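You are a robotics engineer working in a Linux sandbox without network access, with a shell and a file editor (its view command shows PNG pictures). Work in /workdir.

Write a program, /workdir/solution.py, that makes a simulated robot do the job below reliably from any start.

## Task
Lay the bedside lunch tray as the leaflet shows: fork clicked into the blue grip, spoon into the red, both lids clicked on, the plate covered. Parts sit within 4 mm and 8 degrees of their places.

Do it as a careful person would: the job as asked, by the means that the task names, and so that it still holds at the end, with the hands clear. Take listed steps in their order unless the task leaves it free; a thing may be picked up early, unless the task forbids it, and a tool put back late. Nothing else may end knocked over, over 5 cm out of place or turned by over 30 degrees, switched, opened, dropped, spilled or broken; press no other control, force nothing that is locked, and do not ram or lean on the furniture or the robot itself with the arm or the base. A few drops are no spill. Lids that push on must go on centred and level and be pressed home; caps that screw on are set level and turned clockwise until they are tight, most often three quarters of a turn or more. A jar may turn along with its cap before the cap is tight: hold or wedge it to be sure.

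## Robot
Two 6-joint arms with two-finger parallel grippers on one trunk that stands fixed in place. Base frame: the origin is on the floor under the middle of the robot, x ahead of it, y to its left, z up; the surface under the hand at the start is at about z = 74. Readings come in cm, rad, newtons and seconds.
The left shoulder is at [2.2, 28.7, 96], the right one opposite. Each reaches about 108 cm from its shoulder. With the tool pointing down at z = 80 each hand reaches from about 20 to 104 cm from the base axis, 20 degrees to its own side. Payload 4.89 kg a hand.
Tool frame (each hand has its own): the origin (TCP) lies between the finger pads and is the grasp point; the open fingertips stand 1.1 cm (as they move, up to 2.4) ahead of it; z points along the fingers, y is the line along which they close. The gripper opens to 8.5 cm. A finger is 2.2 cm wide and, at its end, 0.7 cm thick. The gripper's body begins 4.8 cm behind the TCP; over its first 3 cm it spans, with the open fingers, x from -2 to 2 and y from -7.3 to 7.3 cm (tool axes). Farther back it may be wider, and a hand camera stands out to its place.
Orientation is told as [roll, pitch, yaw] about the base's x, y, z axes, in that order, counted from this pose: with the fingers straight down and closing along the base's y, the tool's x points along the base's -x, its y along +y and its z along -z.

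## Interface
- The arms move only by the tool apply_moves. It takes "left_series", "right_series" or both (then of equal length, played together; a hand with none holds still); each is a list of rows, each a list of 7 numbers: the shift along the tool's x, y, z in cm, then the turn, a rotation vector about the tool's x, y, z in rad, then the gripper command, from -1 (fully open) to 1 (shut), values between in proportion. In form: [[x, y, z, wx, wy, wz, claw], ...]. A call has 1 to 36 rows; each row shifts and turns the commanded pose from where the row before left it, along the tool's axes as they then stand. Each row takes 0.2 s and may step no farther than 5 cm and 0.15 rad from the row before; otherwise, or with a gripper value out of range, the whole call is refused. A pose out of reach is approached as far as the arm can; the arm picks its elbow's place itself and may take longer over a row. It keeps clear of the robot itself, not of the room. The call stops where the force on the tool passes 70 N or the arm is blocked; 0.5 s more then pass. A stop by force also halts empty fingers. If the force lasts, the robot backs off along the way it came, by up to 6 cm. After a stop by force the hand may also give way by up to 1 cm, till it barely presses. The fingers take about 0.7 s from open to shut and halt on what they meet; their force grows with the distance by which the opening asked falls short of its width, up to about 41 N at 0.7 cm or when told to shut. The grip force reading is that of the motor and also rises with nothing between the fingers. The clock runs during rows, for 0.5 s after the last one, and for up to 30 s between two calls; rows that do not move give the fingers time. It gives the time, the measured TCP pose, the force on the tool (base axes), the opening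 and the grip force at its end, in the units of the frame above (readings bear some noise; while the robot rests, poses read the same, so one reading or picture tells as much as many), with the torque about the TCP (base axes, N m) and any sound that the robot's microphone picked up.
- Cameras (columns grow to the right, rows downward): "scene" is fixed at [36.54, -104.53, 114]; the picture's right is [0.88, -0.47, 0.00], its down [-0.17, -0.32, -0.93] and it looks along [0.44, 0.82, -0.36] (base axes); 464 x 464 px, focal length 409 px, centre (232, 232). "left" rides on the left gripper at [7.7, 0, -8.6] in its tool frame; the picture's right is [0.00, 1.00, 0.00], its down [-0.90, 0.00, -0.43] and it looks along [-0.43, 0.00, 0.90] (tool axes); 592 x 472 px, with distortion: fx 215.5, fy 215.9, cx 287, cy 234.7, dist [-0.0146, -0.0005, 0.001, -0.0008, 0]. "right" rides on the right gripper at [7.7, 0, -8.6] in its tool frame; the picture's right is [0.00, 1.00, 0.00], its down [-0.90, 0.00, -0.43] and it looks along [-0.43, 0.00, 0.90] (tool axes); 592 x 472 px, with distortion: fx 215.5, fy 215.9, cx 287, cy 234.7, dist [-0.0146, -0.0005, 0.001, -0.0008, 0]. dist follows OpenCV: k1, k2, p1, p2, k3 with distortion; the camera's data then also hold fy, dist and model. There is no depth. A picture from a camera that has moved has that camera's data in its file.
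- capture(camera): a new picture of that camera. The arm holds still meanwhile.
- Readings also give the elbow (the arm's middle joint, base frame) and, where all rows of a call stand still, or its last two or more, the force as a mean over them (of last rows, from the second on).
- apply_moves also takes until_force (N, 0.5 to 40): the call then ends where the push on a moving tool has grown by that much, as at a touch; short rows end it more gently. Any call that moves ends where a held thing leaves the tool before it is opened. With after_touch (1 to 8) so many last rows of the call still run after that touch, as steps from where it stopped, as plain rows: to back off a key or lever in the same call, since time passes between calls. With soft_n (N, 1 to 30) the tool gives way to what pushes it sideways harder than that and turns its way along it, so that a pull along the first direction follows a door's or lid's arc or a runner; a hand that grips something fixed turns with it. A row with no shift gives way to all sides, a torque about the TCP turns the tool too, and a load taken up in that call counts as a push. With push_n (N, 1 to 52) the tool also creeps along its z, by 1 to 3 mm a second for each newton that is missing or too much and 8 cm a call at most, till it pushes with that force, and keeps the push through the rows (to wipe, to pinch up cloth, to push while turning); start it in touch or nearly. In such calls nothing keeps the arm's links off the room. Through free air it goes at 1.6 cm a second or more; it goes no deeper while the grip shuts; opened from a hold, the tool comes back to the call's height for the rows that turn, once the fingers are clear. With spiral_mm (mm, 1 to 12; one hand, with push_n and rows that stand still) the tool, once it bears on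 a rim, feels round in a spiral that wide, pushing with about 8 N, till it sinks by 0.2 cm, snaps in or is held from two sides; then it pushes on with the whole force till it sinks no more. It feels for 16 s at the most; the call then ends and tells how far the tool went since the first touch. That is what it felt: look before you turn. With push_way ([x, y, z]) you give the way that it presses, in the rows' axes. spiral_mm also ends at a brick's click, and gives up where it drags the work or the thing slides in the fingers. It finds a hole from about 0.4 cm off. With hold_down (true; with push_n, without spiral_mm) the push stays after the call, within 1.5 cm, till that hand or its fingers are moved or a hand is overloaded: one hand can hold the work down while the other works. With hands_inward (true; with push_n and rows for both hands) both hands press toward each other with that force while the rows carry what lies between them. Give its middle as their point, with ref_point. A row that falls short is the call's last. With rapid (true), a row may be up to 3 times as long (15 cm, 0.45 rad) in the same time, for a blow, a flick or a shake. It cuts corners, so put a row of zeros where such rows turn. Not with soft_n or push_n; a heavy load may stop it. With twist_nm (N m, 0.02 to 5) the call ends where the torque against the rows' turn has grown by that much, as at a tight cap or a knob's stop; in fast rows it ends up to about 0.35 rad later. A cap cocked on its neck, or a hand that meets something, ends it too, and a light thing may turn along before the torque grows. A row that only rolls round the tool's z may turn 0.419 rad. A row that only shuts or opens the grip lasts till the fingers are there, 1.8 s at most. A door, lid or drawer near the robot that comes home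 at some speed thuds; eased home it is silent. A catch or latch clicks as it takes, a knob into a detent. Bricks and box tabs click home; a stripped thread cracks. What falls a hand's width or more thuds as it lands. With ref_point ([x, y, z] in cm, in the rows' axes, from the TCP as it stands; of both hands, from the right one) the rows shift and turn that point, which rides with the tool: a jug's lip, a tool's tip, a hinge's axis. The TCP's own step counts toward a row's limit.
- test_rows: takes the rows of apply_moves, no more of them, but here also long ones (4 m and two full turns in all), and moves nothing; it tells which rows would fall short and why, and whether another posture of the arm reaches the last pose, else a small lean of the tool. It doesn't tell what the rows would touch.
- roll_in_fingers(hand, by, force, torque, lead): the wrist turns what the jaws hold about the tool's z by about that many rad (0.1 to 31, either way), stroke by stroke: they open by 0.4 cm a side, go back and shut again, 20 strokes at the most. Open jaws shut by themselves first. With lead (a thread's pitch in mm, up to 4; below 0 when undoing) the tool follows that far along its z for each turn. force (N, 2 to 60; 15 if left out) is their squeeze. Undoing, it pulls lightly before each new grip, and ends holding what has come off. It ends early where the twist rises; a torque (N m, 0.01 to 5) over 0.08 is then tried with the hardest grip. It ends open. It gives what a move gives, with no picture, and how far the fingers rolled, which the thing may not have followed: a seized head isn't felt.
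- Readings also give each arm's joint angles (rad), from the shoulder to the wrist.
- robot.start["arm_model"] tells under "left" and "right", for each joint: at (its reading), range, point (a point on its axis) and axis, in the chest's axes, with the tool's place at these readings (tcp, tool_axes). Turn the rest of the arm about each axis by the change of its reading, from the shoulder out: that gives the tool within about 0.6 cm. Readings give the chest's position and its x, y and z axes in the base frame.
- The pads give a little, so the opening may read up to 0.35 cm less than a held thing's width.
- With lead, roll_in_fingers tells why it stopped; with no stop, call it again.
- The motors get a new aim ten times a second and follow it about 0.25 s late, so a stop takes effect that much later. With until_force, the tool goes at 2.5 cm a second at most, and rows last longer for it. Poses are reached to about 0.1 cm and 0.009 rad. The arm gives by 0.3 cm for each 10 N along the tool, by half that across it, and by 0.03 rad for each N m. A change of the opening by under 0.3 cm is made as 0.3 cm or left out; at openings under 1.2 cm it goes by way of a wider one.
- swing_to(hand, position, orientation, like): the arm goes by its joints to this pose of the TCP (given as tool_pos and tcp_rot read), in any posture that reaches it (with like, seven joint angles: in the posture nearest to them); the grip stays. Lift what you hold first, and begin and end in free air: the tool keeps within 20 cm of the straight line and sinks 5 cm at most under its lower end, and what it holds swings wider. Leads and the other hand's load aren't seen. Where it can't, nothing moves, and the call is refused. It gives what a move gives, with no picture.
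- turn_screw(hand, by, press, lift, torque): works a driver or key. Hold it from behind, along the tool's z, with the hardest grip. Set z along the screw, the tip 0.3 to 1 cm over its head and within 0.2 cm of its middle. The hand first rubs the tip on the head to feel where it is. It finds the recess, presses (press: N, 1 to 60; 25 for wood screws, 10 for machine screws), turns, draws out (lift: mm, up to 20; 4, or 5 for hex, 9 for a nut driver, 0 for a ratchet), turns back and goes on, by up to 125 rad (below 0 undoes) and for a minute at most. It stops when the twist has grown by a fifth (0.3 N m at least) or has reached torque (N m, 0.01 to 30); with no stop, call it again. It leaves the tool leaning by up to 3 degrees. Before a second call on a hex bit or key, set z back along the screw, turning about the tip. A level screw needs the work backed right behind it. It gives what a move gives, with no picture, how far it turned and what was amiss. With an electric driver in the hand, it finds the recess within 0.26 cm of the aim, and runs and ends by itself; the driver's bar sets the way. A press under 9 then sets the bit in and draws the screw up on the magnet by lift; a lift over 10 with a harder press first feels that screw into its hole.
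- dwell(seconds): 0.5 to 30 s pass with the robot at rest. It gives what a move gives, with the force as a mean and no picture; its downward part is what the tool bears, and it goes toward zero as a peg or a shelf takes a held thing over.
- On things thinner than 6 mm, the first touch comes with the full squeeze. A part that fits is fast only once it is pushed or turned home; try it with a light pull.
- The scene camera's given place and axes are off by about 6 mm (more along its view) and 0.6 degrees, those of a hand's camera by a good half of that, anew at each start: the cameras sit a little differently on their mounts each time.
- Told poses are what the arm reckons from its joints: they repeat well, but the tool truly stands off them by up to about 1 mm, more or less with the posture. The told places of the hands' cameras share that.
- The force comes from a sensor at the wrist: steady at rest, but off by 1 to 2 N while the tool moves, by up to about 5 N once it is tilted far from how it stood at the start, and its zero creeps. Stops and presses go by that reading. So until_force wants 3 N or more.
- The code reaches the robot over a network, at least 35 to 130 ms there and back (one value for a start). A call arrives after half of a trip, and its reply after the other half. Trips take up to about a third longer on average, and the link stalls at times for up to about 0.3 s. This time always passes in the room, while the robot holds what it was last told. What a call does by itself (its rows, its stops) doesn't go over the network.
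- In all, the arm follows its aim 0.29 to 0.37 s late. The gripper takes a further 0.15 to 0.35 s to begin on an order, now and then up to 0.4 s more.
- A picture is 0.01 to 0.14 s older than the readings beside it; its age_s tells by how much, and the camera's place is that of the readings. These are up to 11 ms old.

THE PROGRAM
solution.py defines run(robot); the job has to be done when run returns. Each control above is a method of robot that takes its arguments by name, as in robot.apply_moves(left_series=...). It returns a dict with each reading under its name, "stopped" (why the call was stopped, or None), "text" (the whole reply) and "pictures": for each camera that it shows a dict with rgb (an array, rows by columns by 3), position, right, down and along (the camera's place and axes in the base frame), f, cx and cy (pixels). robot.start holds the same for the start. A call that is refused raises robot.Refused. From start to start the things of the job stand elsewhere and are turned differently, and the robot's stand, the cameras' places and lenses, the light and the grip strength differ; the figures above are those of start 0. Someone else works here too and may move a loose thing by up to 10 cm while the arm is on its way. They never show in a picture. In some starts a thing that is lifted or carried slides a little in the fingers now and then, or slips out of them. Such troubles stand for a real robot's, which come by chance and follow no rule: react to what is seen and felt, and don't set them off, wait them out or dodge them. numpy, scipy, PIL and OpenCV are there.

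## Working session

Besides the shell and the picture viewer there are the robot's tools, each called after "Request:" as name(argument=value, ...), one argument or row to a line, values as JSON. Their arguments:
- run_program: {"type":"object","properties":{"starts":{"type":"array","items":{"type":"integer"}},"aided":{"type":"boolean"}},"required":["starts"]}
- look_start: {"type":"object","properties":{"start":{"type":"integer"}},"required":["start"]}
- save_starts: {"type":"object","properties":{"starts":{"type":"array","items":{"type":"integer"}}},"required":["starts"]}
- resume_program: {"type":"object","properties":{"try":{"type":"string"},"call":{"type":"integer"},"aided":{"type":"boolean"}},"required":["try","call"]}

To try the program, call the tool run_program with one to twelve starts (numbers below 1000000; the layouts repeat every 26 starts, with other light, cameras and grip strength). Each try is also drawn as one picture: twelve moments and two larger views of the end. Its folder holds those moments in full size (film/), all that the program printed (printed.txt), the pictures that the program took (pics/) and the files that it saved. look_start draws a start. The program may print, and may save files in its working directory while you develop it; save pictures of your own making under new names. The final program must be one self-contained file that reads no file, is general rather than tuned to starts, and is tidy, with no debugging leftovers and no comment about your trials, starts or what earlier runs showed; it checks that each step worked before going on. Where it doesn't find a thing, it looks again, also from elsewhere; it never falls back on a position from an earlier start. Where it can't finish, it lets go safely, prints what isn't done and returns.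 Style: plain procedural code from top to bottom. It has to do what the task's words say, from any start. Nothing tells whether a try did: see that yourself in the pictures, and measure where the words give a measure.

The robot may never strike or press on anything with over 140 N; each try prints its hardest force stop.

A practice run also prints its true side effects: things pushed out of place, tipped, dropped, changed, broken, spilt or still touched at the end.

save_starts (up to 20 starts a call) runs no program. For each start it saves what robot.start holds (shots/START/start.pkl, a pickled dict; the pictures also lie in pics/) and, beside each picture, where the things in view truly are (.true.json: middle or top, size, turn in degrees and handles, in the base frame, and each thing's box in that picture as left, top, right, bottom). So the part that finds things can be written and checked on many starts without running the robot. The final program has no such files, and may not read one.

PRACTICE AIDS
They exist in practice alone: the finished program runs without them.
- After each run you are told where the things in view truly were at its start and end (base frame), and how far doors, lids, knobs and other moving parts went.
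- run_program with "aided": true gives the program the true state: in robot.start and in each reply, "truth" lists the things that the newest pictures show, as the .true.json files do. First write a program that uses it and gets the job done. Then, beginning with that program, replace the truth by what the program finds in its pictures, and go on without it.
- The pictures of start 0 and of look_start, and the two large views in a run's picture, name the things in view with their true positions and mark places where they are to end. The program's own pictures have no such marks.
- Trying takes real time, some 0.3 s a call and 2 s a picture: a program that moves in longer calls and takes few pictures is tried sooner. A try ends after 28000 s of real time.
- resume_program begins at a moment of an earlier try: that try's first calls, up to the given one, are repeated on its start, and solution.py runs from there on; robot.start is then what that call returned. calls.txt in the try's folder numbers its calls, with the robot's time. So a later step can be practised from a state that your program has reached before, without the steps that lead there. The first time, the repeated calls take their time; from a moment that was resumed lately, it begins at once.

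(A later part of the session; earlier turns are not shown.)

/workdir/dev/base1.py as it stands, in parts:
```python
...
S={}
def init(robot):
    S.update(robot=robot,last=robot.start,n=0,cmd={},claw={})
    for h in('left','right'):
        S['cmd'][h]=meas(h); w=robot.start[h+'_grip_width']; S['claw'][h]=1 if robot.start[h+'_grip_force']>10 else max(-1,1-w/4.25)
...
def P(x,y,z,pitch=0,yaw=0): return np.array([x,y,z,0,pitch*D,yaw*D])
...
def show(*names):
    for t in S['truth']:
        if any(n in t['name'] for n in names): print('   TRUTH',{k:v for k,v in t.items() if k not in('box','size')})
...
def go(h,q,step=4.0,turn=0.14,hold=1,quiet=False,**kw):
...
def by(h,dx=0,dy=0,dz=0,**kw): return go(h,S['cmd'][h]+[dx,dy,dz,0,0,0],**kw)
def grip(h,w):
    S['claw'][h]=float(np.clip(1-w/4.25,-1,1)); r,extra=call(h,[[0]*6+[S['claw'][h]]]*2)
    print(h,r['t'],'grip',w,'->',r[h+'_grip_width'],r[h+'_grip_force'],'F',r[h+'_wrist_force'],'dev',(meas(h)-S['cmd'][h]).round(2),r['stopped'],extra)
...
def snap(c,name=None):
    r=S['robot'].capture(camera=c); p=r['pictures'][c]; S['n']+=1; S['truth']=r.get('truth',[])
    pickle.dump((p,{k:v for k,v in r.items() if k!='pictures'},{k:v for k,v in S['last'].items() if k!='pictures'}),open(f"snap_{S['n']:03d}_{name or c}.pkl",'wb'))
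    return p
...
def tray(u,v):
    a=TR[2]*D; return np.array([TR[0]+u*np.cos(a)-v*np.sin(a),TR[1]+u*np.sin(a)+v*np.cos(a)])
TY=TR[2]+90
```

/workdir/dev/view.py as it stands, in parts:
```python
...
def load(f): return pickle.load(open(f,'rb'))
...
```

View /workdir/start0/pics/000_scene.png

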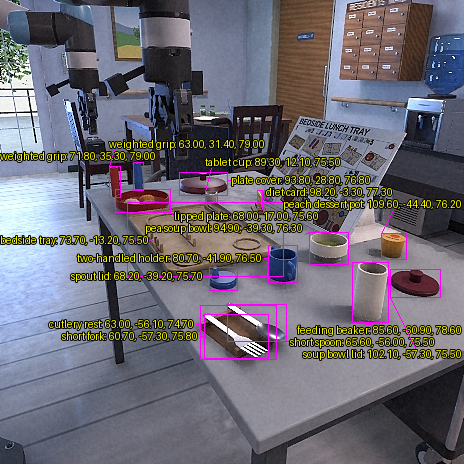

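```bash
cd /workdir; python3 dev/view.py 1 runs/009_start12/snap_001_pre.pkl runs/009_start12/snap_002_held.pkl runs/009_start12/snap_003_above.pkl runs/009_start12/snap_004_in.pkl runs/009_start12/snap_005_after.pkl runs/009_start12/snap_010_after.pkl
```

```text
(no output)
```

View /workdir/tmp/a.png

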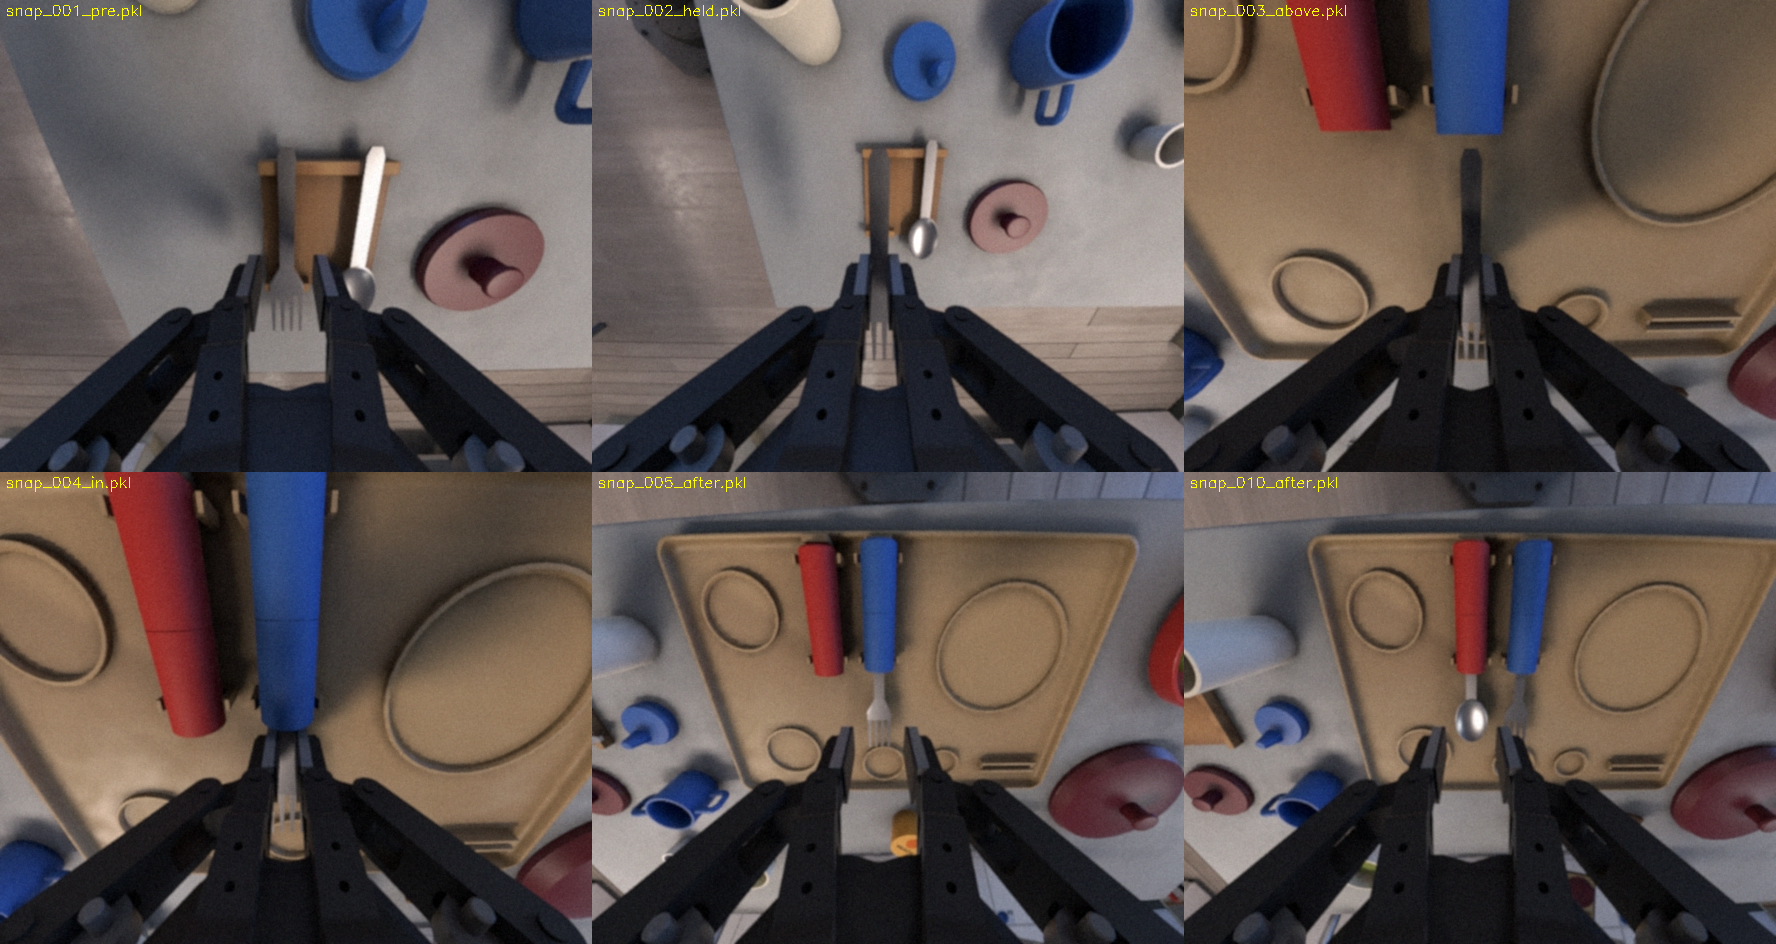

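```bash
cd /workdir; cat dev/base1.py > solution.py; cat >> solution.py <<'E'
def run(robot):
    init(robot)
    h='right'
    S['cmd'][h]=P(*tray(1.6,-1.4),78.4,0,TY)
    print(robot.start['text'])
    for i in range(1,14):
        r=go(h,P(*tray(1.6,-1.4-0.1*i),78.4,0,TY),step=0.25,hold=2)
        snap('left','l') if i%4==0 else None
        show('fork','tray')
        if np.linalg.norm(r[h+'_wrist_force'])>40: break
    snap(h,'in'); show('fork','grip','tray')
    print(r['text'])
    grip(h,3); by(h,dz=10,step=2); snap(h,'after'); show('fork','grip','tray')
E
```

```text
(no output)
```

Request:
resume_program(
  try="runs/009_start12",
  call=72,
  aided=true,
)

```text
start 12: the program ran to its end; ended at 122 s after 20 calls; force stops 0; side effects: none; picture: runs/010_start12/film.png
truly, at the start (base frame, cm): bedside tray middle [61.3, -6.6, 75.5], turned -92.0 degrees; lipped plate middle [56.0, 28.0, 75.6], turned -84.0 degrees; pea soup bowl middle [89.1, -30.8, 76.3], turned 91.0 degrees; two-handled holder middle [74.8, -34.9, 76.5], turned 92.0 degrees; peach dessert pot middle [83.3, -5.1, 76.2], turned 49.0 degrees; tablet cup middle [88.2, -42.3, 75.5], turned -13.0 degrees; plate cover middle [78.9, 25.4, 76.8], turned -96.0 degrees; feeding beaker middle [54.8, -33.5, 78.6], turned -116.0 degrees; diet card middle [83.8, 8.8, 77.3], turned -113.0 degrees; weighted grip middle [61.4, 41.3, 79.0], turned -47.0 degrees; weighted grip middle [59.9, 50.7, 79.0], turned -132.0 degrees; short fork middle [60.5, -49.0, 75.8], turned 0.0 degrees; short spoon middle [65.5, -48.7, 75.5], turned 0.0 degrees; soup bowl lid middle [75.3, -50.6, 75.5], turned -20.0 degrees; spout lid middle [64.3, -36.0, 75.7], turned 53.0 degrees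; cutlery rest middle [63.0, -48.3, 74.7], turned -90.0 degrees
truly, at the end (base frame, cm): bedside tray middle [60.1, -6.6, 75.5], turned -93.0 degrees; lipped plate middle [56.0, 28.0, 75.6], turned -84.0 degrees; pea soup bowl middle [89.1, -30.8, 76.3], turned 91.0 degrees; two-handled holder middle [74.8, -34.9, 76.5], turned 92.0 degrees; peach dessert pot middle [83.3, -5.1, 76.2], turned 49.0 degrees; tablet cup middle [88.2, -42.3, 75.5], turned -13.0 degrees; plate cover middle [78.9, 25.4, 76.8], turned -96.0 degrees; feeding beaker middle [54.8, -33.5, 78.6], turned -116.0 degrees; diet card middle [83.8, 8.8, 77.3], turned -113.0 degrees; weighted grip middle [51.9, -8.0, 76.6], turned -92.0 degrees; weighted grip middle [52.4, -12.9, 76.6], turned -92.0 degrees; short fork middle [59.0, -8.3, 76.7], turned 87.0 degrees; short spoon middle [65.5, -48.7, 75.5], turned 0.0 degrees; soup bowl lid middle [75.3, -50.6, 75.5], turned -20.0 degrees; spout lid middle [64.3, -36.0, 75.7], turned 53.0 degrees; card stand middle [83.8, 8.8, 75.0], turned -113.0 degrees
H {'name': 'short fork', 'centre': [59.0, -8.3, 76.8], 'yaw': 88.0, 'tilt': 90, 'foot_top_z': [76.4, 77.2]}
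right 117.8 go [58.56 -8.35 78.4 ] err [ 0.14 -0.02  0.  ] [ 0.005 -0.003 -0.004] F [6.7, 0.7, 0.6] T [-0.07, -0.04, -0.06] w 1.01 28.4 None []
   TRUTH {'name': 'bedside tray', 'centre': [60.1, -6.6, 75.5], 'yaw': -93.0, 'tilt': 0, 'foot_top_z': [74.0, 76.9]}
   TRUTH {'name': 'short fork', 'centre': [58.9, -8.4, 76.8], 'yaw': 88.0, 'tilt': 90, 'foot_top_z': [76.4, 77.2]}
   TRUTH {'name': 'bedside tray', 'centre': [60.1, -6.6, 75.5], 'yaw': -93.0, 'tilt': 0, 'foot_top_z': [74.0, 76.9]}
   TRUTH {'name': 'weighted grip', 'centre': [51.9, -8.0, 76.6], 'yaw': -93.0, 'tilt': 90, 'foot_top_z': [74.6, 78.6]}
   TRUTH {'name': 'weighted grip', 'centre': [52.4, -12.9, 76.6], 'yaw': -92.0, 'tilt': 90, 'foot_top_z': [74.6, 78.6]}
   TRUTH {'name': 'short fork', 'centre': [58.9, -8.4, 76.8], 'yaw': 88.0, 'tilt': 90, 'foot_top_z': [76.4, 77.2]}
t: 117.8
left_tool_pos: [54.87, 44.92, 99.91]
left_tcp_rot: [0.0, 0.005, 0.0]
left_wrist_force: [-0.3, 0.2, 0.1]
left_mean force: [-0.22, 0.16, -0.09]
left_torque: [-0.01, -0.03, -0.01]
left_grip_width: 8.51
left_grip_force: 0.0
left_joint angles: [-0.337, 0.017, 0.0, 1.927, 1.939, 1.573, -0.335]
left_elbow: [6.89, 41.59, 138.5]
right_tool_pos: [58.7, -8.37, 78.4]
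right_tcp_rot: [0.005, -0.003, -0.04]
right_wrist_force: [6.7, 0.7, 0.6]
right_mean force: [6.86, 0.82, 0.6]
right_torque: [-0.07, -0.04, -0.06]
right_grip_width: 1.01
right_grip_force: 28.4
right_joint angles: [0.351, 0.6, 0.0, 1.785, 2.389, 1.567, 0.391]
right_elbow: [28.3, -33.08, 131.11]
right joints allow a turn about the tool's z of: [2.618, -3.316]
chest position: [0.01, -0.01, 96.01]
chest axes: [[1.0, 0.0, -0.0001], [0.0, 1.0, 0.0], [0.0001, 0.0, 1.0]]
right 119.7 grip 3 -> 2.95 0.0 F [0.0, 0.8, 0.5] dev [ 0.16 -0.01  0.    0.   -0.   -0.  ] None []
right 121.6 go [58.56 -8.35 88.4 ] err [-0.1  -0.01 -0.04] [ 0.005 -0.003 -0.004] F [0.2, 1.2, -1.0] T [-0.19, 0.03, 0.01] w 2.95 0.0 None []
   TRUTH {'name': 'bedside tray', 'centre': [60.1, -6.6, 75.5], 'yaw': -93.0, 'tilt': 0, 'foot_top_z': [74.0, 76.9]}
   TRUTH {'name': 'weighted grip', 'centre': [51.9, -8.0, 76.6], 'yaw': -92.0, 'tilt': 90, 'foot_top_z': [74.6, 78.6]}
   TRUTH {'name': 'weighted grip', 'centre': [52.4, -12.9, 76.6], 'yaw': -92.0, 'tilt': 90, 'foot_top_z': [74.6, 78.6]}
   TRUTH {'name': 'short fork', 'centre': [59.0, -8.3, 76.7], 'yaw': 87.0, 'tilt': 91, 'foot_top_z': [76.2, 77.2]}
```

```bash
cd /workdir; cat dev/base1.py > solution.py; cat >> solution.py <<'E'
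def run(robot):
    init(robot)
    h='right'
    S['cmd'][h]=P(*tray(1.6,-1.4),78.4,0,TY)
    l='left'
    go(l,P(*tray(4.2,-17),100,-20,TY)); go(l,P(*tray(4.2,-17),85,-20,TY),step=2); snap(l,'l');go(l,P(*tray(4.2,-17),75.7,-20,TY),step=1,until_force=8)
    go(l,P(*tray(4.2,-15.3),75.7,-20,TY),step=0.2,until_force=3)
    snap(l,'l');snap('scene')
    for i in range(1,18):
        r=go(h,P(*tray(1.6,-1.4-0.15*i),78.4,0,TY),step=0.25,hold=2)
        print('  left',r['left_wrist_force'],r['left_tool_pos'])
        snap('left','l') if i%4==0 else None
        if i%4==0:show('fork','tray')
        if np.linalg.norm(r[h+'_wrist_force'])>40: break
    snap(h,'in'); show('fork','grip','tray')
    print(r['text'])
    go(h,P(*tray(1.6,-2),78.4,0,TY),step=0.25,hold=2)
    grip(h,3); by(h,dz=10,step=2); snap(h,'after'); show('fork','grip','tray')
E
```

```text
(no output)
```

Request:
resume_program(
  try="runs/009_start12",
  call=72,
  aided=true,
)

```text
start 12: the program ran to its end; ended at 177 s after 36 calls; force stops 0; side effects: none; picture: runs/011_start12/film.png
truly, at the start (base frame, cm): bedside tray middle [61.3, -6.6, 75.5], turned -92.0 degrees; lipped plate middle [56.0, 28.0, 75.6], turned -84.0 degrees; pea soup bowl middle [89.1, -30.8, 76.3], turned 91.0 degrees; two-handled holder middle [74.8, -34.9, 76.5], turned 92.0 degrees; peach dessert pot middle [83.3, -5.1, 76.2], turned 49.0 degrees; tablet cup middle [88.2, -42.3, 75.5], turned -13.0 degrees; plate cover middle [78.9, 25.4, 76.8], turned -96.0 degrees; feeding beaker middle [54.8, -33.5, 78.6], turned -116.0 degrees; diet card middle [83.8, 8.8, 77.3], turned -113.0 degrees; weighted grip middle [61.4, 41.3, 79.0], turned -47.0 degrees; weighted grip middle [59.9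, 50.7, 79.0], turned -132.0 degrees; short fork middle [60.5, -49.0, 75.8], turned 0.0 degrees; short spoon middle [65.5, -48.7, 75.5], turned 0.0 degrees; soup bowl lid middle [75.3, -50.6, 75.5], turned -20.0 degrees; spout lid middle [64.3, -36.0, 75.7], turned 53.0 degrees; cutlery rest middle [63.0, -48.3, 74.7], turned -90.0 degrees
truly, at the end (base frame, cm): bedside tray middle [61.3, -6.6, 75.5], turned -92.0 degrees; lipped plate middle [56.0, 28.0, 75.6], turned -84.0 degrees; pea soup bowl middle [89.1, -30.8, 76.3], turned 91.0 degrees; two-handled holder middle [74.8, -34.9, 76.5], turned 92.0 degrees; peach dessert pot middle [83.3, -5.1, 76.2], turned 49.0 degrees; tablet cup middle [88.2, -42.3, 75.5], turned -13.0 degrees; plate cover middle [78.9, 25.4, 76.8], turned -96.0 degrees; feeding beaker middle [54.8, -33.5, 78.6], turned -116.0 degrees; diet card middle [83.8, 8.8, 77.3], turned -113.0 degrees; weighted grip middle [53.1, -8.1, 76.6], turned -92.0 degrees; weighted grip middle [53.3, -12.9, 76.6], turned -92.0 degrees; short fork middle [60.2, -8.4, 76.7], turned 88.0 degrees; short spoon middle [65.5, -48.7, 75.5], turned 0.0 degrees; soup bowl lid middle [75.3, -50.6, 75.5], turned -20.0 degrees; spout lid middle [64.3, -36.0, 75.7], turned 53.0 degrees; card stand middle [83.8, 8.8, 75.0], turned -113.0 degrees
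': [76.4, 77.2]}
right 172.9 go [57.31 -8.3  78.4 ] err [ 2.57 -0.07  0.01] [ 0.004 -0.002 -0.003] F [3.9, 0.7, 0.2] T [-0.11, 0.07, -0.02] w 1.01 28.5 None []
  left [-0.6, 0.0, -0.7] [45.97, -2.19, 99.95]
   TRUTH {'name': 'bedside tray', 'centre': [61.3, -6.6, 75.5], 'yaw': -92.0, 'tilt': 0, 'foot_top_z': [74.0, 76.9]}
   TRUTH {'name': 'weighted grip', 'centre': [53.1, -8.1, 76.6], 'yaw': -92.0, 'tilt': 90, 'foot_top_z': [74.6, 78.6]}
   TRUTH {'name': 'weighted grip', 'centre': [53.3, -12.9, 76.6], 'yaw': -92.0, 'tilt': 90, 'foot_top_z': [74.6, 78.6]}
   TRUTH {'name': 'short fork', 'centre': [60.1, -8.4, 76.8], 'yaw': 88.0, 'tilt': 90, 'foot_top_z': [76.4, 77.2]}
t: 172.9
left_tool_pos: [45.97, -2.19, 99.95]
left_tcp_rot: [-0.001, -0.297, -0.026]
left_wrist_force: [-0.6, 0.0, -0.7]
left_mean force: [-0.78, 0.01, -0.49]
left_torque: [0.03, -0.11, 0.01]
left_grip_width: 8.51
left_grip_force: 0.2
left_joint angles: [0.682, 0.194, 0.0, 1.824, 2.258, 1.749, 0.634]
left_elbow: [11.9, 36.3, 137.73]
right_tool_pos: [59.88, -8.37, 78.41]
right_tcp_rot: [0.004, -0.002, -0.039]
right_wrist_force: [3.9, 0.7, 0.2]
right_mean force: [3.77, 0.83, 0.16]
right_torque: [-0.11, 0.07, -0.02]
right_grip_width: 1.01
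right_grip_force: 28.5
right_joint angles: [0.344, 0.618, 0.0, 1.751, 2.37, 1.567, 0.382]
right_elbow: [28.87, -33.0, 130.7]
right joints allow a turn about the tool's z of: [2.618, -3.316]
chest position: [0.01, -0.01, 96.01]
chest axes: [[1.0, 0.0, -0.0001], [0.0, 1.0, 0.0], [0.0001, 0.0, 1.0]]
right 174.7 go [59.26 -8.37 78.4 ] err [0.62 0.   0.01] [ 0.004 -0.002 -0.003] F [3.7, 0.7, -0.1] T [-0.13, 0.04, -0.02] w 1.01 27.9 None []
right 176.4 grip 3 -> 2.95 0.0 F [-0.3, 0.7, 0.6] dev [-0.13 -0.05 -0.06  0.    0.    0.  ] None []
right 177.2 go [59.88 -8.37 88.41] err [ -0.13  -0.05 -10.06] [0. 0. 0.] F [0.2, 0.7, 0.6] T [-0.11, 0.04, -0.03] w 2.95 0.1 None ['right hand out of reach, approached as far as the arm can: row 1 (row 1: the arm would meet the other arm; short by 2.0 cm and 0.0 rad)']
   TRUTH {'name': 'bedside tray', 'centre': [61.3, -6.6, 75.5], 'yaw': -92.0, 'tilt': 0, 'foot_top_z': [74.0, 76.9]}
   TRUTH {'name': 'weighted grip', 'centre': [53.1, -8.1, 76.6], 'yaw': -92.0, 'tilt': 90, 'foot_top_z': [74.6, 78.6]}
   TRUTH {'name': 'weighted grip', 'centre': [53.3, -12.9, 76.6], 'yaw': -92.0, 'tilt': 90, 'foot_top_z': [74.6, 78.6]}
   TRUTH {'name': 'short fork', 'centre': [60.2, -8.4, 76.7], 'yaw': 88.0, 'tilt': 91, 'foot_top_z': [76.2, 77.2]}
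```

```bash
cd /workdir; cat runs/011_start12/printed.txt | cut -c1-300
```

```text
left 104.1 go [ 44.18 -10.43 100.  ] err [1.76 8.22 0.05] [0.    0.052 0.01 ] F [-0.3, 0.2, -0.3] T [0.01, -0.08, 0.01] w 8.51 0.1 None ['left hand out of reach, approached as far as the arm can: row 13 (row 13: the arm would meet the other arm; short by 0.8 cm and 0.0 rad)']
left 105.0 go [ 44.18 -10.43  85.  ] err [ 1.77  8.23 15.05] [-0.001  0.052  0.01 ] F [-0.5, 0.2, -0.3] T [-0.01, -0.08, 0.0] w 8.51 0.0 None ['left hand out of reach, approached as far as the arm can: row 1 (row 1: the arm would meet the other arm; short by 1.9 cm and 0.0 rad)']
left 106.0 go [ 44.18 -10.43  75.7 ] err [ 1.77  8.24 24.35] [-0.001  0.052  0.01 ] F [-1.0, 0.2, -0.5] T [0.0, -0.17, 0.01] w 8.51 0.1 None ['left hand out of reach, approached as far as the arm can: row 1 (row 1: the arm would meet the other arm; short by 1.0 cm and 0.0 rad)']
left 134.5 go [ 45.87 -10.49  75.7 ] err [ 0.1   8.3  24.25] [-0.001  0.052  0.01 ] F [-0.4, 0.0, -0.5] T [0.03, -0.07, 0.01] w 8.51 0.2 None []
right 135.9 go [59.71 -8.39 78.4 ] err [0.18 0.01 0.02] [ 0.004 -0.002 -0.003] F [4.6, 0.8, 0.2] T [-0.14, 0.1, -0.01] w 1.01 27.5 None []
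  left [-0.6, -0.3, -0.1] [45.97, -2.19, 99.95]
right 137.2 go [59.56 -8.39 78.4 ] err [0.33 0.01 0.02] [ 0.004 -0.002 -0.003] F [4.2, 0.7, 0.0] T [-0.13, 0.06, -0.01] w 1.01 27.3 None []
  left [-0.9, -0.1, -0.6] [45.97, -2.19, 99.95]
right 138.5 go [59.41 -8.38 78.4 ] err [0.48 0.   0.02] [ 0.004 -0.002 -0.003] F [3.9, 0.8, 0.0] T [-0.15, 0.01, -0.01] w 1.01 27.9 None []
  left [-0.7, -0.2, 0.0] [45.97, -2.19, 99.95]
right 139.8 go [59.26 -8.37 78.4 ] err [ 0.63 -0.01  0.02] [ 0.004 -0.002 -0.003] F [4.3, 0.7, 0.1] T [-0.12, 0.06, -0.01] w 1.01 27.6 None []
  left [-0.4, 0.1, -0.4] [45.97, -2.19, 99.95]
   TRUTH {'name': 'bedside tray', 'centre': [61.3, -6.6, 75.5], 'yaw': -92.0, 'tilt': 0, 'foot_top_z': [74.0, 76.9]}
   TRUTH {'name': 'short fork', 'centre': [60.1, -8.4, 76.8], 'yaw': 88.0, 'tilt': 90, 'foot_top_z': [76.4, 77.2]}
right 141.7 go [59.11 -8.37 78.4 ] err [ 0.78 -0.01  0.02] [ 0.004 -0.002 -0.003] F [4.6, 0.7, 0.2] T [-0.12, 0.11, -0.01] w 1.01 27.8 None []
  left [-0.8, -0.2, -0.2] [45.97, -2.19, 99.95]
right 143.6 go [58.96 -8.36 78.4 ] err [ 0.93 -0.02  0.02] [ 0.004 -0.002 -0.003] F [4.3, 0.9, 0.1] T [-0.16, 0.07, 0.0] w 1.01 27.9 None []
  left [-0.8, -0.3, -0.2] [45.97, -2.19, 99.95]
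right 145.7 go [58.81 -8.36 78.4 ] err [ 1.08 -0.02  0.01] [ 0.004 -0.002 -0.003] F [4.5, 0.7, 0.0] T [-0.12, 0.1, -0.01] w 1.01 28.0 None []
  left [-0.7, -0.1, -0.4] [45.97, -2.19, 99.95]
right 147.8 go [58.66 -8.35 78.4 ] err [ 1.23 -0.03  0.01] [ 0.004 -0.002 -0.003] F [4.1, 0.7, 0.1] T [-0.12, 0.05, -0.01] w 1.01 27.8 None []
  left [-0.8, 0.1, -0.3] [45.97, -2.19, 99.95]
   TRUTH {'name': 'bedside tray', 'centre': [61.3, -6.6, 75.5], 'yaw': -92.0, 'tilt': 0, 'foot_top_z': [74.0, 76.9]}
   TRUTH {'name': 'short fork', 'centre': [60.1, -8.4, 76.8], 'yaw': 88.0, 'tilt': 90, 'foot_top_z': [76.4, 77.2]}
right 150.1 go [58.51 -8.35 78.4 ] err [ 1.38 -0.03  0.02] [ 0.004 -0.002 -0.003] F [4.1, 1.0, -0.3] T [-0.16, 0.06, -0.01] w 1.01 27.9 None []
  left [-0.6, -0.2, -0.4] [45.97, -2.19, 99.95]
right 152.6 go [58.36 -8.34 78.4 ] err [ 1.53 -0.04  0.02] [ 0.004 -0.002 -0.003] F [4.0, 1.1, -0.4] T [-0.17, 0.05, -0.01] w 1.01 28.4 None []
  left [-0.8, 0.0, -0.4] [45.97, -2.19, 99.95]
right 155.1 go [58.21 -8.34 78.4 ] err [ 1.68 -0.04  0.02] [ 0.004 -0.002 -0.003] F [4.1, 0.9, 0.2] T [-0.15, 0.06, -0.01] w 1.01 27.8 None []
  left [-0.8, 0.0, -0.7] [45.97, -2.19, 99.95]
right 157.8 go [58.06 -8.33 78.4 ] err [ 1.83 -0.05  0.02] [ 0.004 -0.002 -0.003] F [4.0, 0.9, 0.2] T [-0.15, 0.07, -0.01] w 1.01 27.9 None []
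  left [-0.7, 0.0, -0.3] [45.97, -2.19, 99.95]
   TRUTH {'name': 'bedside tray', 'centre': [61.3, -6.6, 75.5], 'yaw': -92.0, 'tilt': 0, 'foot_top_z': [74.0, 76.9]}
   TRUTH {'name': 'short fork', 'centre': [60.1, -8.4, 76.8], 'yaw': 88.0, 'tilt': 90, 'foot_top_z': [76.4, 77.2]}
right 160.5 go [57.91 -8.33 78.4 ] err [ 1.98 -0.04  0.02] [ 0.004 -0.002 -0.003] F [4.0, 0.8, 0.4] T [-0.13, 0.07, -0.01] w 1.01 27.6 None []
  left [-0.9, -0.1, -0.2] [45.97, -2.19, 99.95]
right 163.4 go [57.76 -8.32 78.4 ] err [ 2.12 -0.05  0.01] [ 0.004 -0.002 -0.003] F [3.8, 1.1, 0.0] T [-0.17, 0.04, -0.01] w 1.01 28.0 None []
  left [-1.0, 0.2, -0.4] [45.97, -2.19, 99.95]
right 166.5 go [57.61 -8.32 78.4 ] err [ 2.27 -0.05  0.01] [ 0.004 -0.002 -0.003] F [3.9, 0.8, 0.2] T [-0.14, 0.05, -0.01] w 1.01 27.6 None []
  left [-0.9, 0.1, -0.2] [45.97, -2.19, 99.95]
right 169.6 go [57.46 -8.31 78.4 ] err [ 2.42 -0.06  0.01] [ 0.004 -0.002 -0.003] F [3.8, 0.8, 0.3] T [-0.14, 0.05, -0.01] w 1.01 27.8 None []
  left [-0.5, -0.3, -0.2] [45.97, -2.19, 99.95]
   TRUTH {'name': 'bedside tray', 'centre': [61.3, -6.6, 75.5], 'yaw': -92.0, 'tilt': 0, 'foot_top_z': [74.0, 76.9]}
   TRUTH {'name': 'short fork', 'centre': [60.1, -8.4, 76.8], 'yaw': 88.0, 'tilt': 90, 'foot_top_z': [76.4, 77.2]}
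right 172.9 go [57.31 -8.3  78.4 ] err [ 2.57 -0.07  0.01] [ 0.004 -0.002 -0.003] F [3.9, 0.7, 0.2] T [-0.11, 0.07, -0.02] w 1.01 28.5 None []
  left [-0.6, 0.0, -0.7] [45.97, -2.19, 99.95]
   TRUTH {'name': 'bedside tray', 'centre': [61.3, -6.6, 75.5], 'yaw': -92.0, 'tilt': 0, 'foot_top_z': [74.0, 76.9]}
   TRUTH {'name': 'weighted grip', 'centre': [53.1, -8.1, 76.6], 'yaw': -92.0, 'tilt': 90, 'foot_top_z': [74.6, 78.6]}
   TRUTH {'name': 'weighted grip', 'centre': [53.3, -12.9, 76.6], 'yaw': -92.0, 'tilt': 90, 'foot_top_z': [74.6, 78.6]}
   TRUTH {'name': 'short fork', 'centre': [60.1, -8.4, 76.8], 'yaw': 88.0, 'tilt': 90, 'foot_top_z': [76.4, 77.2]}
t: 172.9
left_tool_pos: [45.97, -2.19, 99.95]
left_tcp_rot: [-0.001, -0.297, -0.026]
left_wrist_force: [-0.6, 0.0, -0.7]
left_mean force: [-0.78, 0.01, -0.49]
left_torque: [0.03, -0.11, 0.01]
left_grip_width: 8.51
left_grip_force: 0.2
left_joint angles: [0.682, 0.194, 0.0, 1.824, 2.258, 1.749, 0.634]
left_elbow: [11.9, 36.3, 137.73]
right_tool_pos: [59.88, -8.37, 78.41]
right_tcp_rot: [0.004, -0.002, -0.039]
right_wrist_force: [3.9, 0.7, 0.2]
right_mean force: [3.77, 0.83, 0.16]
right_torque: [-0.11, 0.07, -0.02]
right_grip_width: 1.01
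right_grip_force: 28.5
right_joint angles: [0.344, 0.618, 0.0, 1.751, 2.37, 1.567, 0.382]
right_elbow: [28.87, -33.0, 130.7]
right joints allow a turn about the tool's z of: [2.618, -3.316]
chest position: [0.01, -0.01, 96.01]
chest axes: [[1.0, 0.0, -0.0001], [0.0, 1.0, 0.0], [0.0001, 0.0, 1.0]]
right 174.7 go [59.26 -8.37 78.4 ] err [0.62 0.   0.01] [ 0.004 -0.002 -0.003] F [3.7, 0.7, -0.1] T [-0.13, 0.04, -0.02] w 1.01 27.9 None []
right 176.4 grip 3 -> 2.95 0.0 F [-0.3, 0.7, 0.6] dev [-0.13 -0.05 -0.06  0.    0.    0.  ] None []
right 177.2 go [59.88 -8.37 88.41] err [ -0.13  -0.05 -10.06] [0. 0. 0.] F [0.2, 0.7, 0.6] T [-0.11, 0.04, -0.03] w 2.95 0.1 None ['right hand out of reach, approached as far as the arm can: row 1 (row 1: the arm would meet the other arm; short by 2.0 cm and 0.0 rad)']
   TRUTH {'name': 'bedside tray', 'centre': [61.3, -6.6, 75.5], 'yaw': -92.0, 'tilt': 0, 'foot_top_z': [74.0, 76.9]}
   TRUTH {'name': 'weighted grip', 'centre': [53.1, -8.1, 76.6], 'yaw': -92.0, 'tilt': 90, 'foot_top_z': [74.6, 78.6]}
   TRUTH {'name': 'weighted grip', 'centre': [53.3, -12.9, 76.6], 'yaw': -92.0, 'tilt': 90, 'foot_top_z': [74.6, 78.6]}
   TRUTH {'name': 'short fork', 'centre': [60.2, -8.4, 76.7], 'yaw': 88.0, 'tilt': 91, 'foot_top_z': [76.2, 77.2]}
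```

```bash
cd /workdir; python3 -c "
import pickle,pprint
d=pickle.load(open('shots/12/start.pkl','rb'))
pprint.pprint(d['arm_model'],width=200)
print([k for k in d])
"
```

```text
{'left': {'at': [0.28955, 0.13299, 0.0, 1.58249, 1.71496, 1.5701, 0.28903],
          'axis': [[0.0, 0.0, -1.0], [0.2855, 0.9584, 0.0], [0.0, 0.0, 0.0], [0.2855, 0.9584, 0.0], [-0.2855, -0.9584, 0.0], [0.9584, -0.2855, -0.0005], [0.0007, 0.0005, 1.0]],
          'point': [[6.0, 42.0, 0.0], [2.06, 28.77, 0.0], [2.06, 28.77, 0.0], [11.2, 39.72, 42.12], [48.38, 28.65, 36.48], [44.75, 16.47, 36.48], [54.33, 13.61, 26.47]],
          'range': [[-2.96706, 2.96706], [-1.65806, 1.95477], [0.0, 0.0], [0.03491, 2.86234], [-1.15192, 4.76475], [-2.96706, 2.96706], [-3.05433, 3.05433]],
          'slides': [False, False, False, False, False, False, False],
          'tcp': [54.32, 13.61, 12.27],
          'tool_axes': [[-1.0, 0.0006, 0.0007], [0.0006, 1.0, -0.0005], [-0.0007, -0.0005, -1.0]]},
 'right': {'at': [-0.02251, -0.07383, 0.0, 1.85337, 1.77919, 1.57045, -0.02234],
           'axis': [[0.0, 0.0, 1.0], [0.0226, 0.9997, 0.0], [0.0, 0.0, 0.0], [0.0226, 0.9997, 0.0], [-0.0226, -0.9997, 0.0], [-0.9997, 0.0226, 0.0004], [-0.0004, 0.0004, -1.0]],
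           'point': [[6.0, -42.0, 0.0], [6.31, -28.2, 0.0], [6.31, -28.2, 0.0], [2.88, -41.23, 42.38], [41.22, -42.1, 34.26], [41.51, -29.4, 34.26], [51.5, -29.62, 24.26]],
           'range': [[-2.96706, 2.96706], [-1.65806, 1.95477], [0.0, 0.0], [0.03491, 2.86234], [-1.15192, 4.76475], [-2.96706, 2.96706], [-3.05433, 3.05433]],
           'slides': [False, False, False, False, False, False, False],
           'tcp': [51.49, -29.62, 10.05],
           'tool_axes': [[-1.0, 0.0002, 0.0004], [0.0002, 1.0, 0.0004], [-0.0004, 0.0004, -1.0]]}}
['stopped', 'text', 't', 'left_tool_pos', 'left_tcp_rot', 'left_wrist_force', 'left_torque', 'left_grip_width', 'left_grip_force', 'left_joint angles', 'left_elbow', 'right_tool_pos', 'right_tcp_rot', 'right_wrist_force', 'right_torque', 'right_grip_width', 'right_grip_force', 'right_joint angles', 'right_elbow', 'chest position', 'chest axes', 'pictures', 'arm_model']
```

View /workdir/runs/011_start12/film.png

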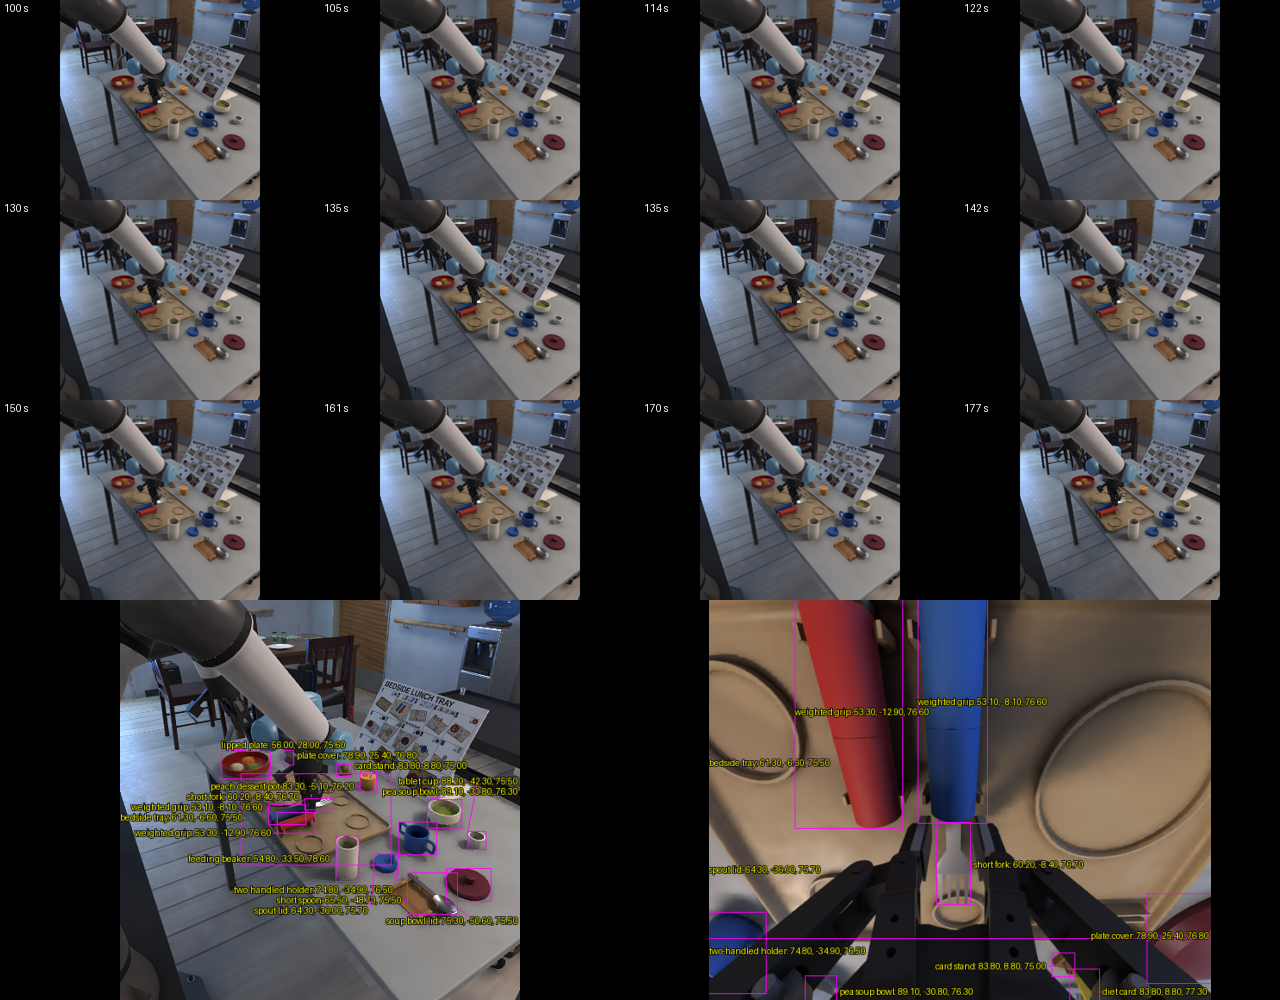

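```bash
cd /workdir; cat dev/base1.py > solution.py; cat >> solution.py <<'E'
def run(robot):
    init(robot)
    h='right'
    S['cmd'][h]=P(*tray(1.6,-1.4),78.4,0,TY)
    l='left'
    go(l,P(*tray(-25,-19),95,-30,TY));go(l,P(*tray(-25,-19),81,-30,TY)); go(l,P(*tray(4.2,-18),81,-30,TY),step=3); snap(l,'l');go(l,P(*tray(4.2,-18),75.8,-30,TY),step=1,until_force=8)
    go(l,P(*tray(4.2,-15.3),75.8,-30,TY),step=0.2,until_force=3)
    snap(l,'l');snap('scene')
    for i in range(1,18):
        r=go(h,P(*tray(1.6,-1.4-0.15*i),78.4,0,TY),step=0.25,hold=2)
        print('  left',r['left_wrist_force'],r['left_tool_pos'])
        snap('left','l') if i%4==0 else None
        if i%4==0:show('fork','tray')
        if np.linalg.norm(r[h+'_wrist_force'])>40 or 'reach' in r['text']: break
    snap(h,'in'); show('fork','grip','tray')
    print(r['text'])
    go(h,P(*tray(1.6,-2),78.4,0,TY),step=0.25,hold=2)
    grip(h,3); by(h,dz=10,step=2); snap(h,'after'); show('fork','grip','tray')
E
```

```text
(no output)
```

Request:
resume_program(
  try="runs/009_start12",
  call=72,
  aided=true,
)

```text
start 12: the program ran to its end; ended at 141 s after 33 calls; force stops 0; side effects: lt tray is still touched; picture: runs/012_start12/film.png
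truly, at the start (base frame, cm): bedside tray middle [61.3, -6.6, 75.5], turned -92.0 degrees; lipped plate middle [56.0, 28.0, 75.6], turned -84.0 degrees; pea soup bowl middle [89.1, -30.8, 76.3], turned 91.0 degrees; two-handled holder middle [74.8, -34.9, 76.5], turned 92.0 degrees; peach dessert pot middle [83.3, -5.1, 76.2], turned 49.0 degrees; tablet cup middle [88.2, -42.3, 75.5], turned -13.0 degrees; plate cover middle [78.9, 25.4, 76.8], turned -96.0 degrees; feeding beaker middle [54.8, -33.5, 78.6], turned -116.0 degrees; diet card middle [83.8, 8.8, 77.3], turned -113.0 degrees; weighted grip middle [61.4, 41.3, 79.0], turned -47.0 degrees; weighted grip middle [59.9, 50.7, 79.0], turned -132.0 degrees; short fork middle [60.5, -49.0, 75.8], turned 0.0 degrees; short spoon middle [65.5, -48.7, 75.5], turned 0.0 degrees; soup bowl lid middle [75.3, -50.6, 75.5], turned -20.0 degrees; spout lid middle [64.3, -36.0, 75.7], turned 53.0 degrees; cutlery rest middle [63.0, -48.3, 74.7], turned -90.0 degrees
truly, at the end (base frame, cm): bedside tray middle [61.0, -6.6, 75.5], turned -91.0 degrees; lipped plate middle [56.0, 28.0, 75.6], turned -84.0 degrees; pea soup bowl middle [89.1, -30.8, 76.3], turned 91.0 degrees; two-handled holder middle [74.8, -34.9, 76.5], turned 92.0 degrees; peach dessert pot middle [83.3, -5.1, 76.2], turned 49.0 degrees; tablet cup middle [88.2, -42.3, 75.5], turned -13.0 degrees; plate cover middle [78.9, 25.4, 76.8], turned -96.0 degrees; feeding beaker middle [54.8, -33.5, 78.6], turned -116.0 degrees; diet card middle [83.8, 8.8, 77.3], turned -113.0 degrees; weighted grip middle [53.2, -8.2, 76.6], turned -92.0 degrees; weighted grip middle [53.1, -13.0, 76.6], turned -92.0 degrees; short fork middle [60.1, -8.4, 76.7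], turned 88.0 degrees; short spoon middle [65.5, -48.7, 75.5], turned 0.0 degrees; soup bowl lid middle [75.3, -50.6, 75.5], turned -20.0 degrees; spout lid middle [64.3, -36.0, 75.7], turned 53.0 degrees; card stand middle [83.8, 8.8, 75.0], turned -113.0 degrees
-1.5] T [-0.05, -0.84, 0.25] w 1.01 27.6 None []
  left [-35.5, -0.2, 1.3] [44.45, -10.52, 75.84]
   TRUTH {'name': 'bedside tray', 'centre': [60.1, -6.5, 75.5], 'yaw': -91.0, 'tilt': 0, 'foot_top_z': [74.0, 76.9]}
   TRUTH {'name': 'short fork', 'centre': [58.8, -8.4, 77.0], 'yaw': 88.0, 'tilt': 89, 'foot_top_z': [76.5, 77.4]}
   TRUTH {'name': 'bedside tray', 'centre': [60.1, -6.5, 75.5], 'yaw': -91.0, 'tilt': 0, 'foot_top_z': [74.0, 76.9]}
   TRUTH {'name': 'weighted grip', 'centre': [51.9, -8.2, 76.7], 'yaw': -91.0, 'tilt': 89, 'foot_top_z': [74.6, 78.8]}
   TRUTH {'name': 'weighted grip', 'centre': [52.2, -12.9, 76.6], 'yaw': -91.0, 'tilt': 90, 'foot_top_z': [74.6, 78.6]}
   TRUTH {'name': 'short fork', 'centre': [58.8, -8.4, 77.0], 'yaw': 88.0, 'tilt': 89, 'foot_top_z': [76.5, 77.4]}
t: 135.7
left_tool_pos: [44.45, -10.52, 75.84]
left_tcp_rot: [0.0, -0.514, -0.027]
left_wrist_force: [-35.5, -0.2, 1.3]
left_mean force: [-35.14, -0.31, 1.55]
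left_torque: [0.1, -0.05, 0.44]
left_grip_width: 8.57
left_grip_force: 0.6
left_joint angles: [0.871, 0.735, 0.0, 1.895, 2.99, 1.948, 0.775]
left_elbow: [23.8, 19.8, 127.61]
right_tool_pos: [57.98, -8.36, 78.59]
right_tcp_rot: [0.0, -0.017, -0.03]
right_wrist_force: [40.6, 0.5, -1.5]
right_mean force: [40.68, 0.58, -1.23]
right_torque: [-0.05, -0.84, 0.25]
right_grip_width: 1.01
right_grip_force: 27.6
right_joint angles: [0.36, 0.585, 0.0, 1.81, 2.412, 1.578, 0.389]
right_elbow: [27.7, -33.08, 131.39]
right joints allow a turn about the tool's z of: [2.618, -3.316]
chest position: [0.01, -0.01, 96.01]
chest axes: [[1.0, 0.0, -0.0002], [0.0, 1.0, 0.0], [0.0002, 0.0, 1.0]]
right 138.0 go [59.26 -8.37 78.4 ] err [-0.91  0.06  0.01] [-0.006  0.019  0.005] F [14.5, -1.0, 6.5] T [-0.09, -0.51, 0.27] w 1.01 28.0 None []
right 139.5 grip 3 -> 3.01 0.1 F [18.2, 4.0, -1.1] dev [ 0.11  0.09 -0.23  0.01  0.01 -0.01] None []
right 141.4 go [58.35 -8.31 88.41] err [-0.34 -0.04 -0.44] [ 0.004  0.027 -0.013] F [0.1, 0.6, -0.2] T [-0.08, 0.04, -0.01] w 2.95 0.2 None []
   TRUTH {'name': 'bedside tray', 'centre': [61.0, -6.6, 75.5], 'yaw': -91.0, 'tilt': 0, 'foot_top_z': [74.0, 76.9]}
   TRUTH {'name': 'weighted grip', 'centre': [53.2, -8.2, 76.6], 'yaw': -92.0, 'tilt': 90, 'foot_top_z': [74.6, 78.6]}
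   TRUTH {'name': 'weighted grip', 'centre': [53.1, -13.0, 76.6], 'yaw': -92.0, 'tilt': 90, 'foot_top_z': [74.6, 78.6]}
   TRUTH {'name': 'short fork', 'centre': [60.1, -8.4, 76.7], 'yaw': 88.0, 'tilt': 90, 'foot_top_z': [76.1, 77.3]}
```

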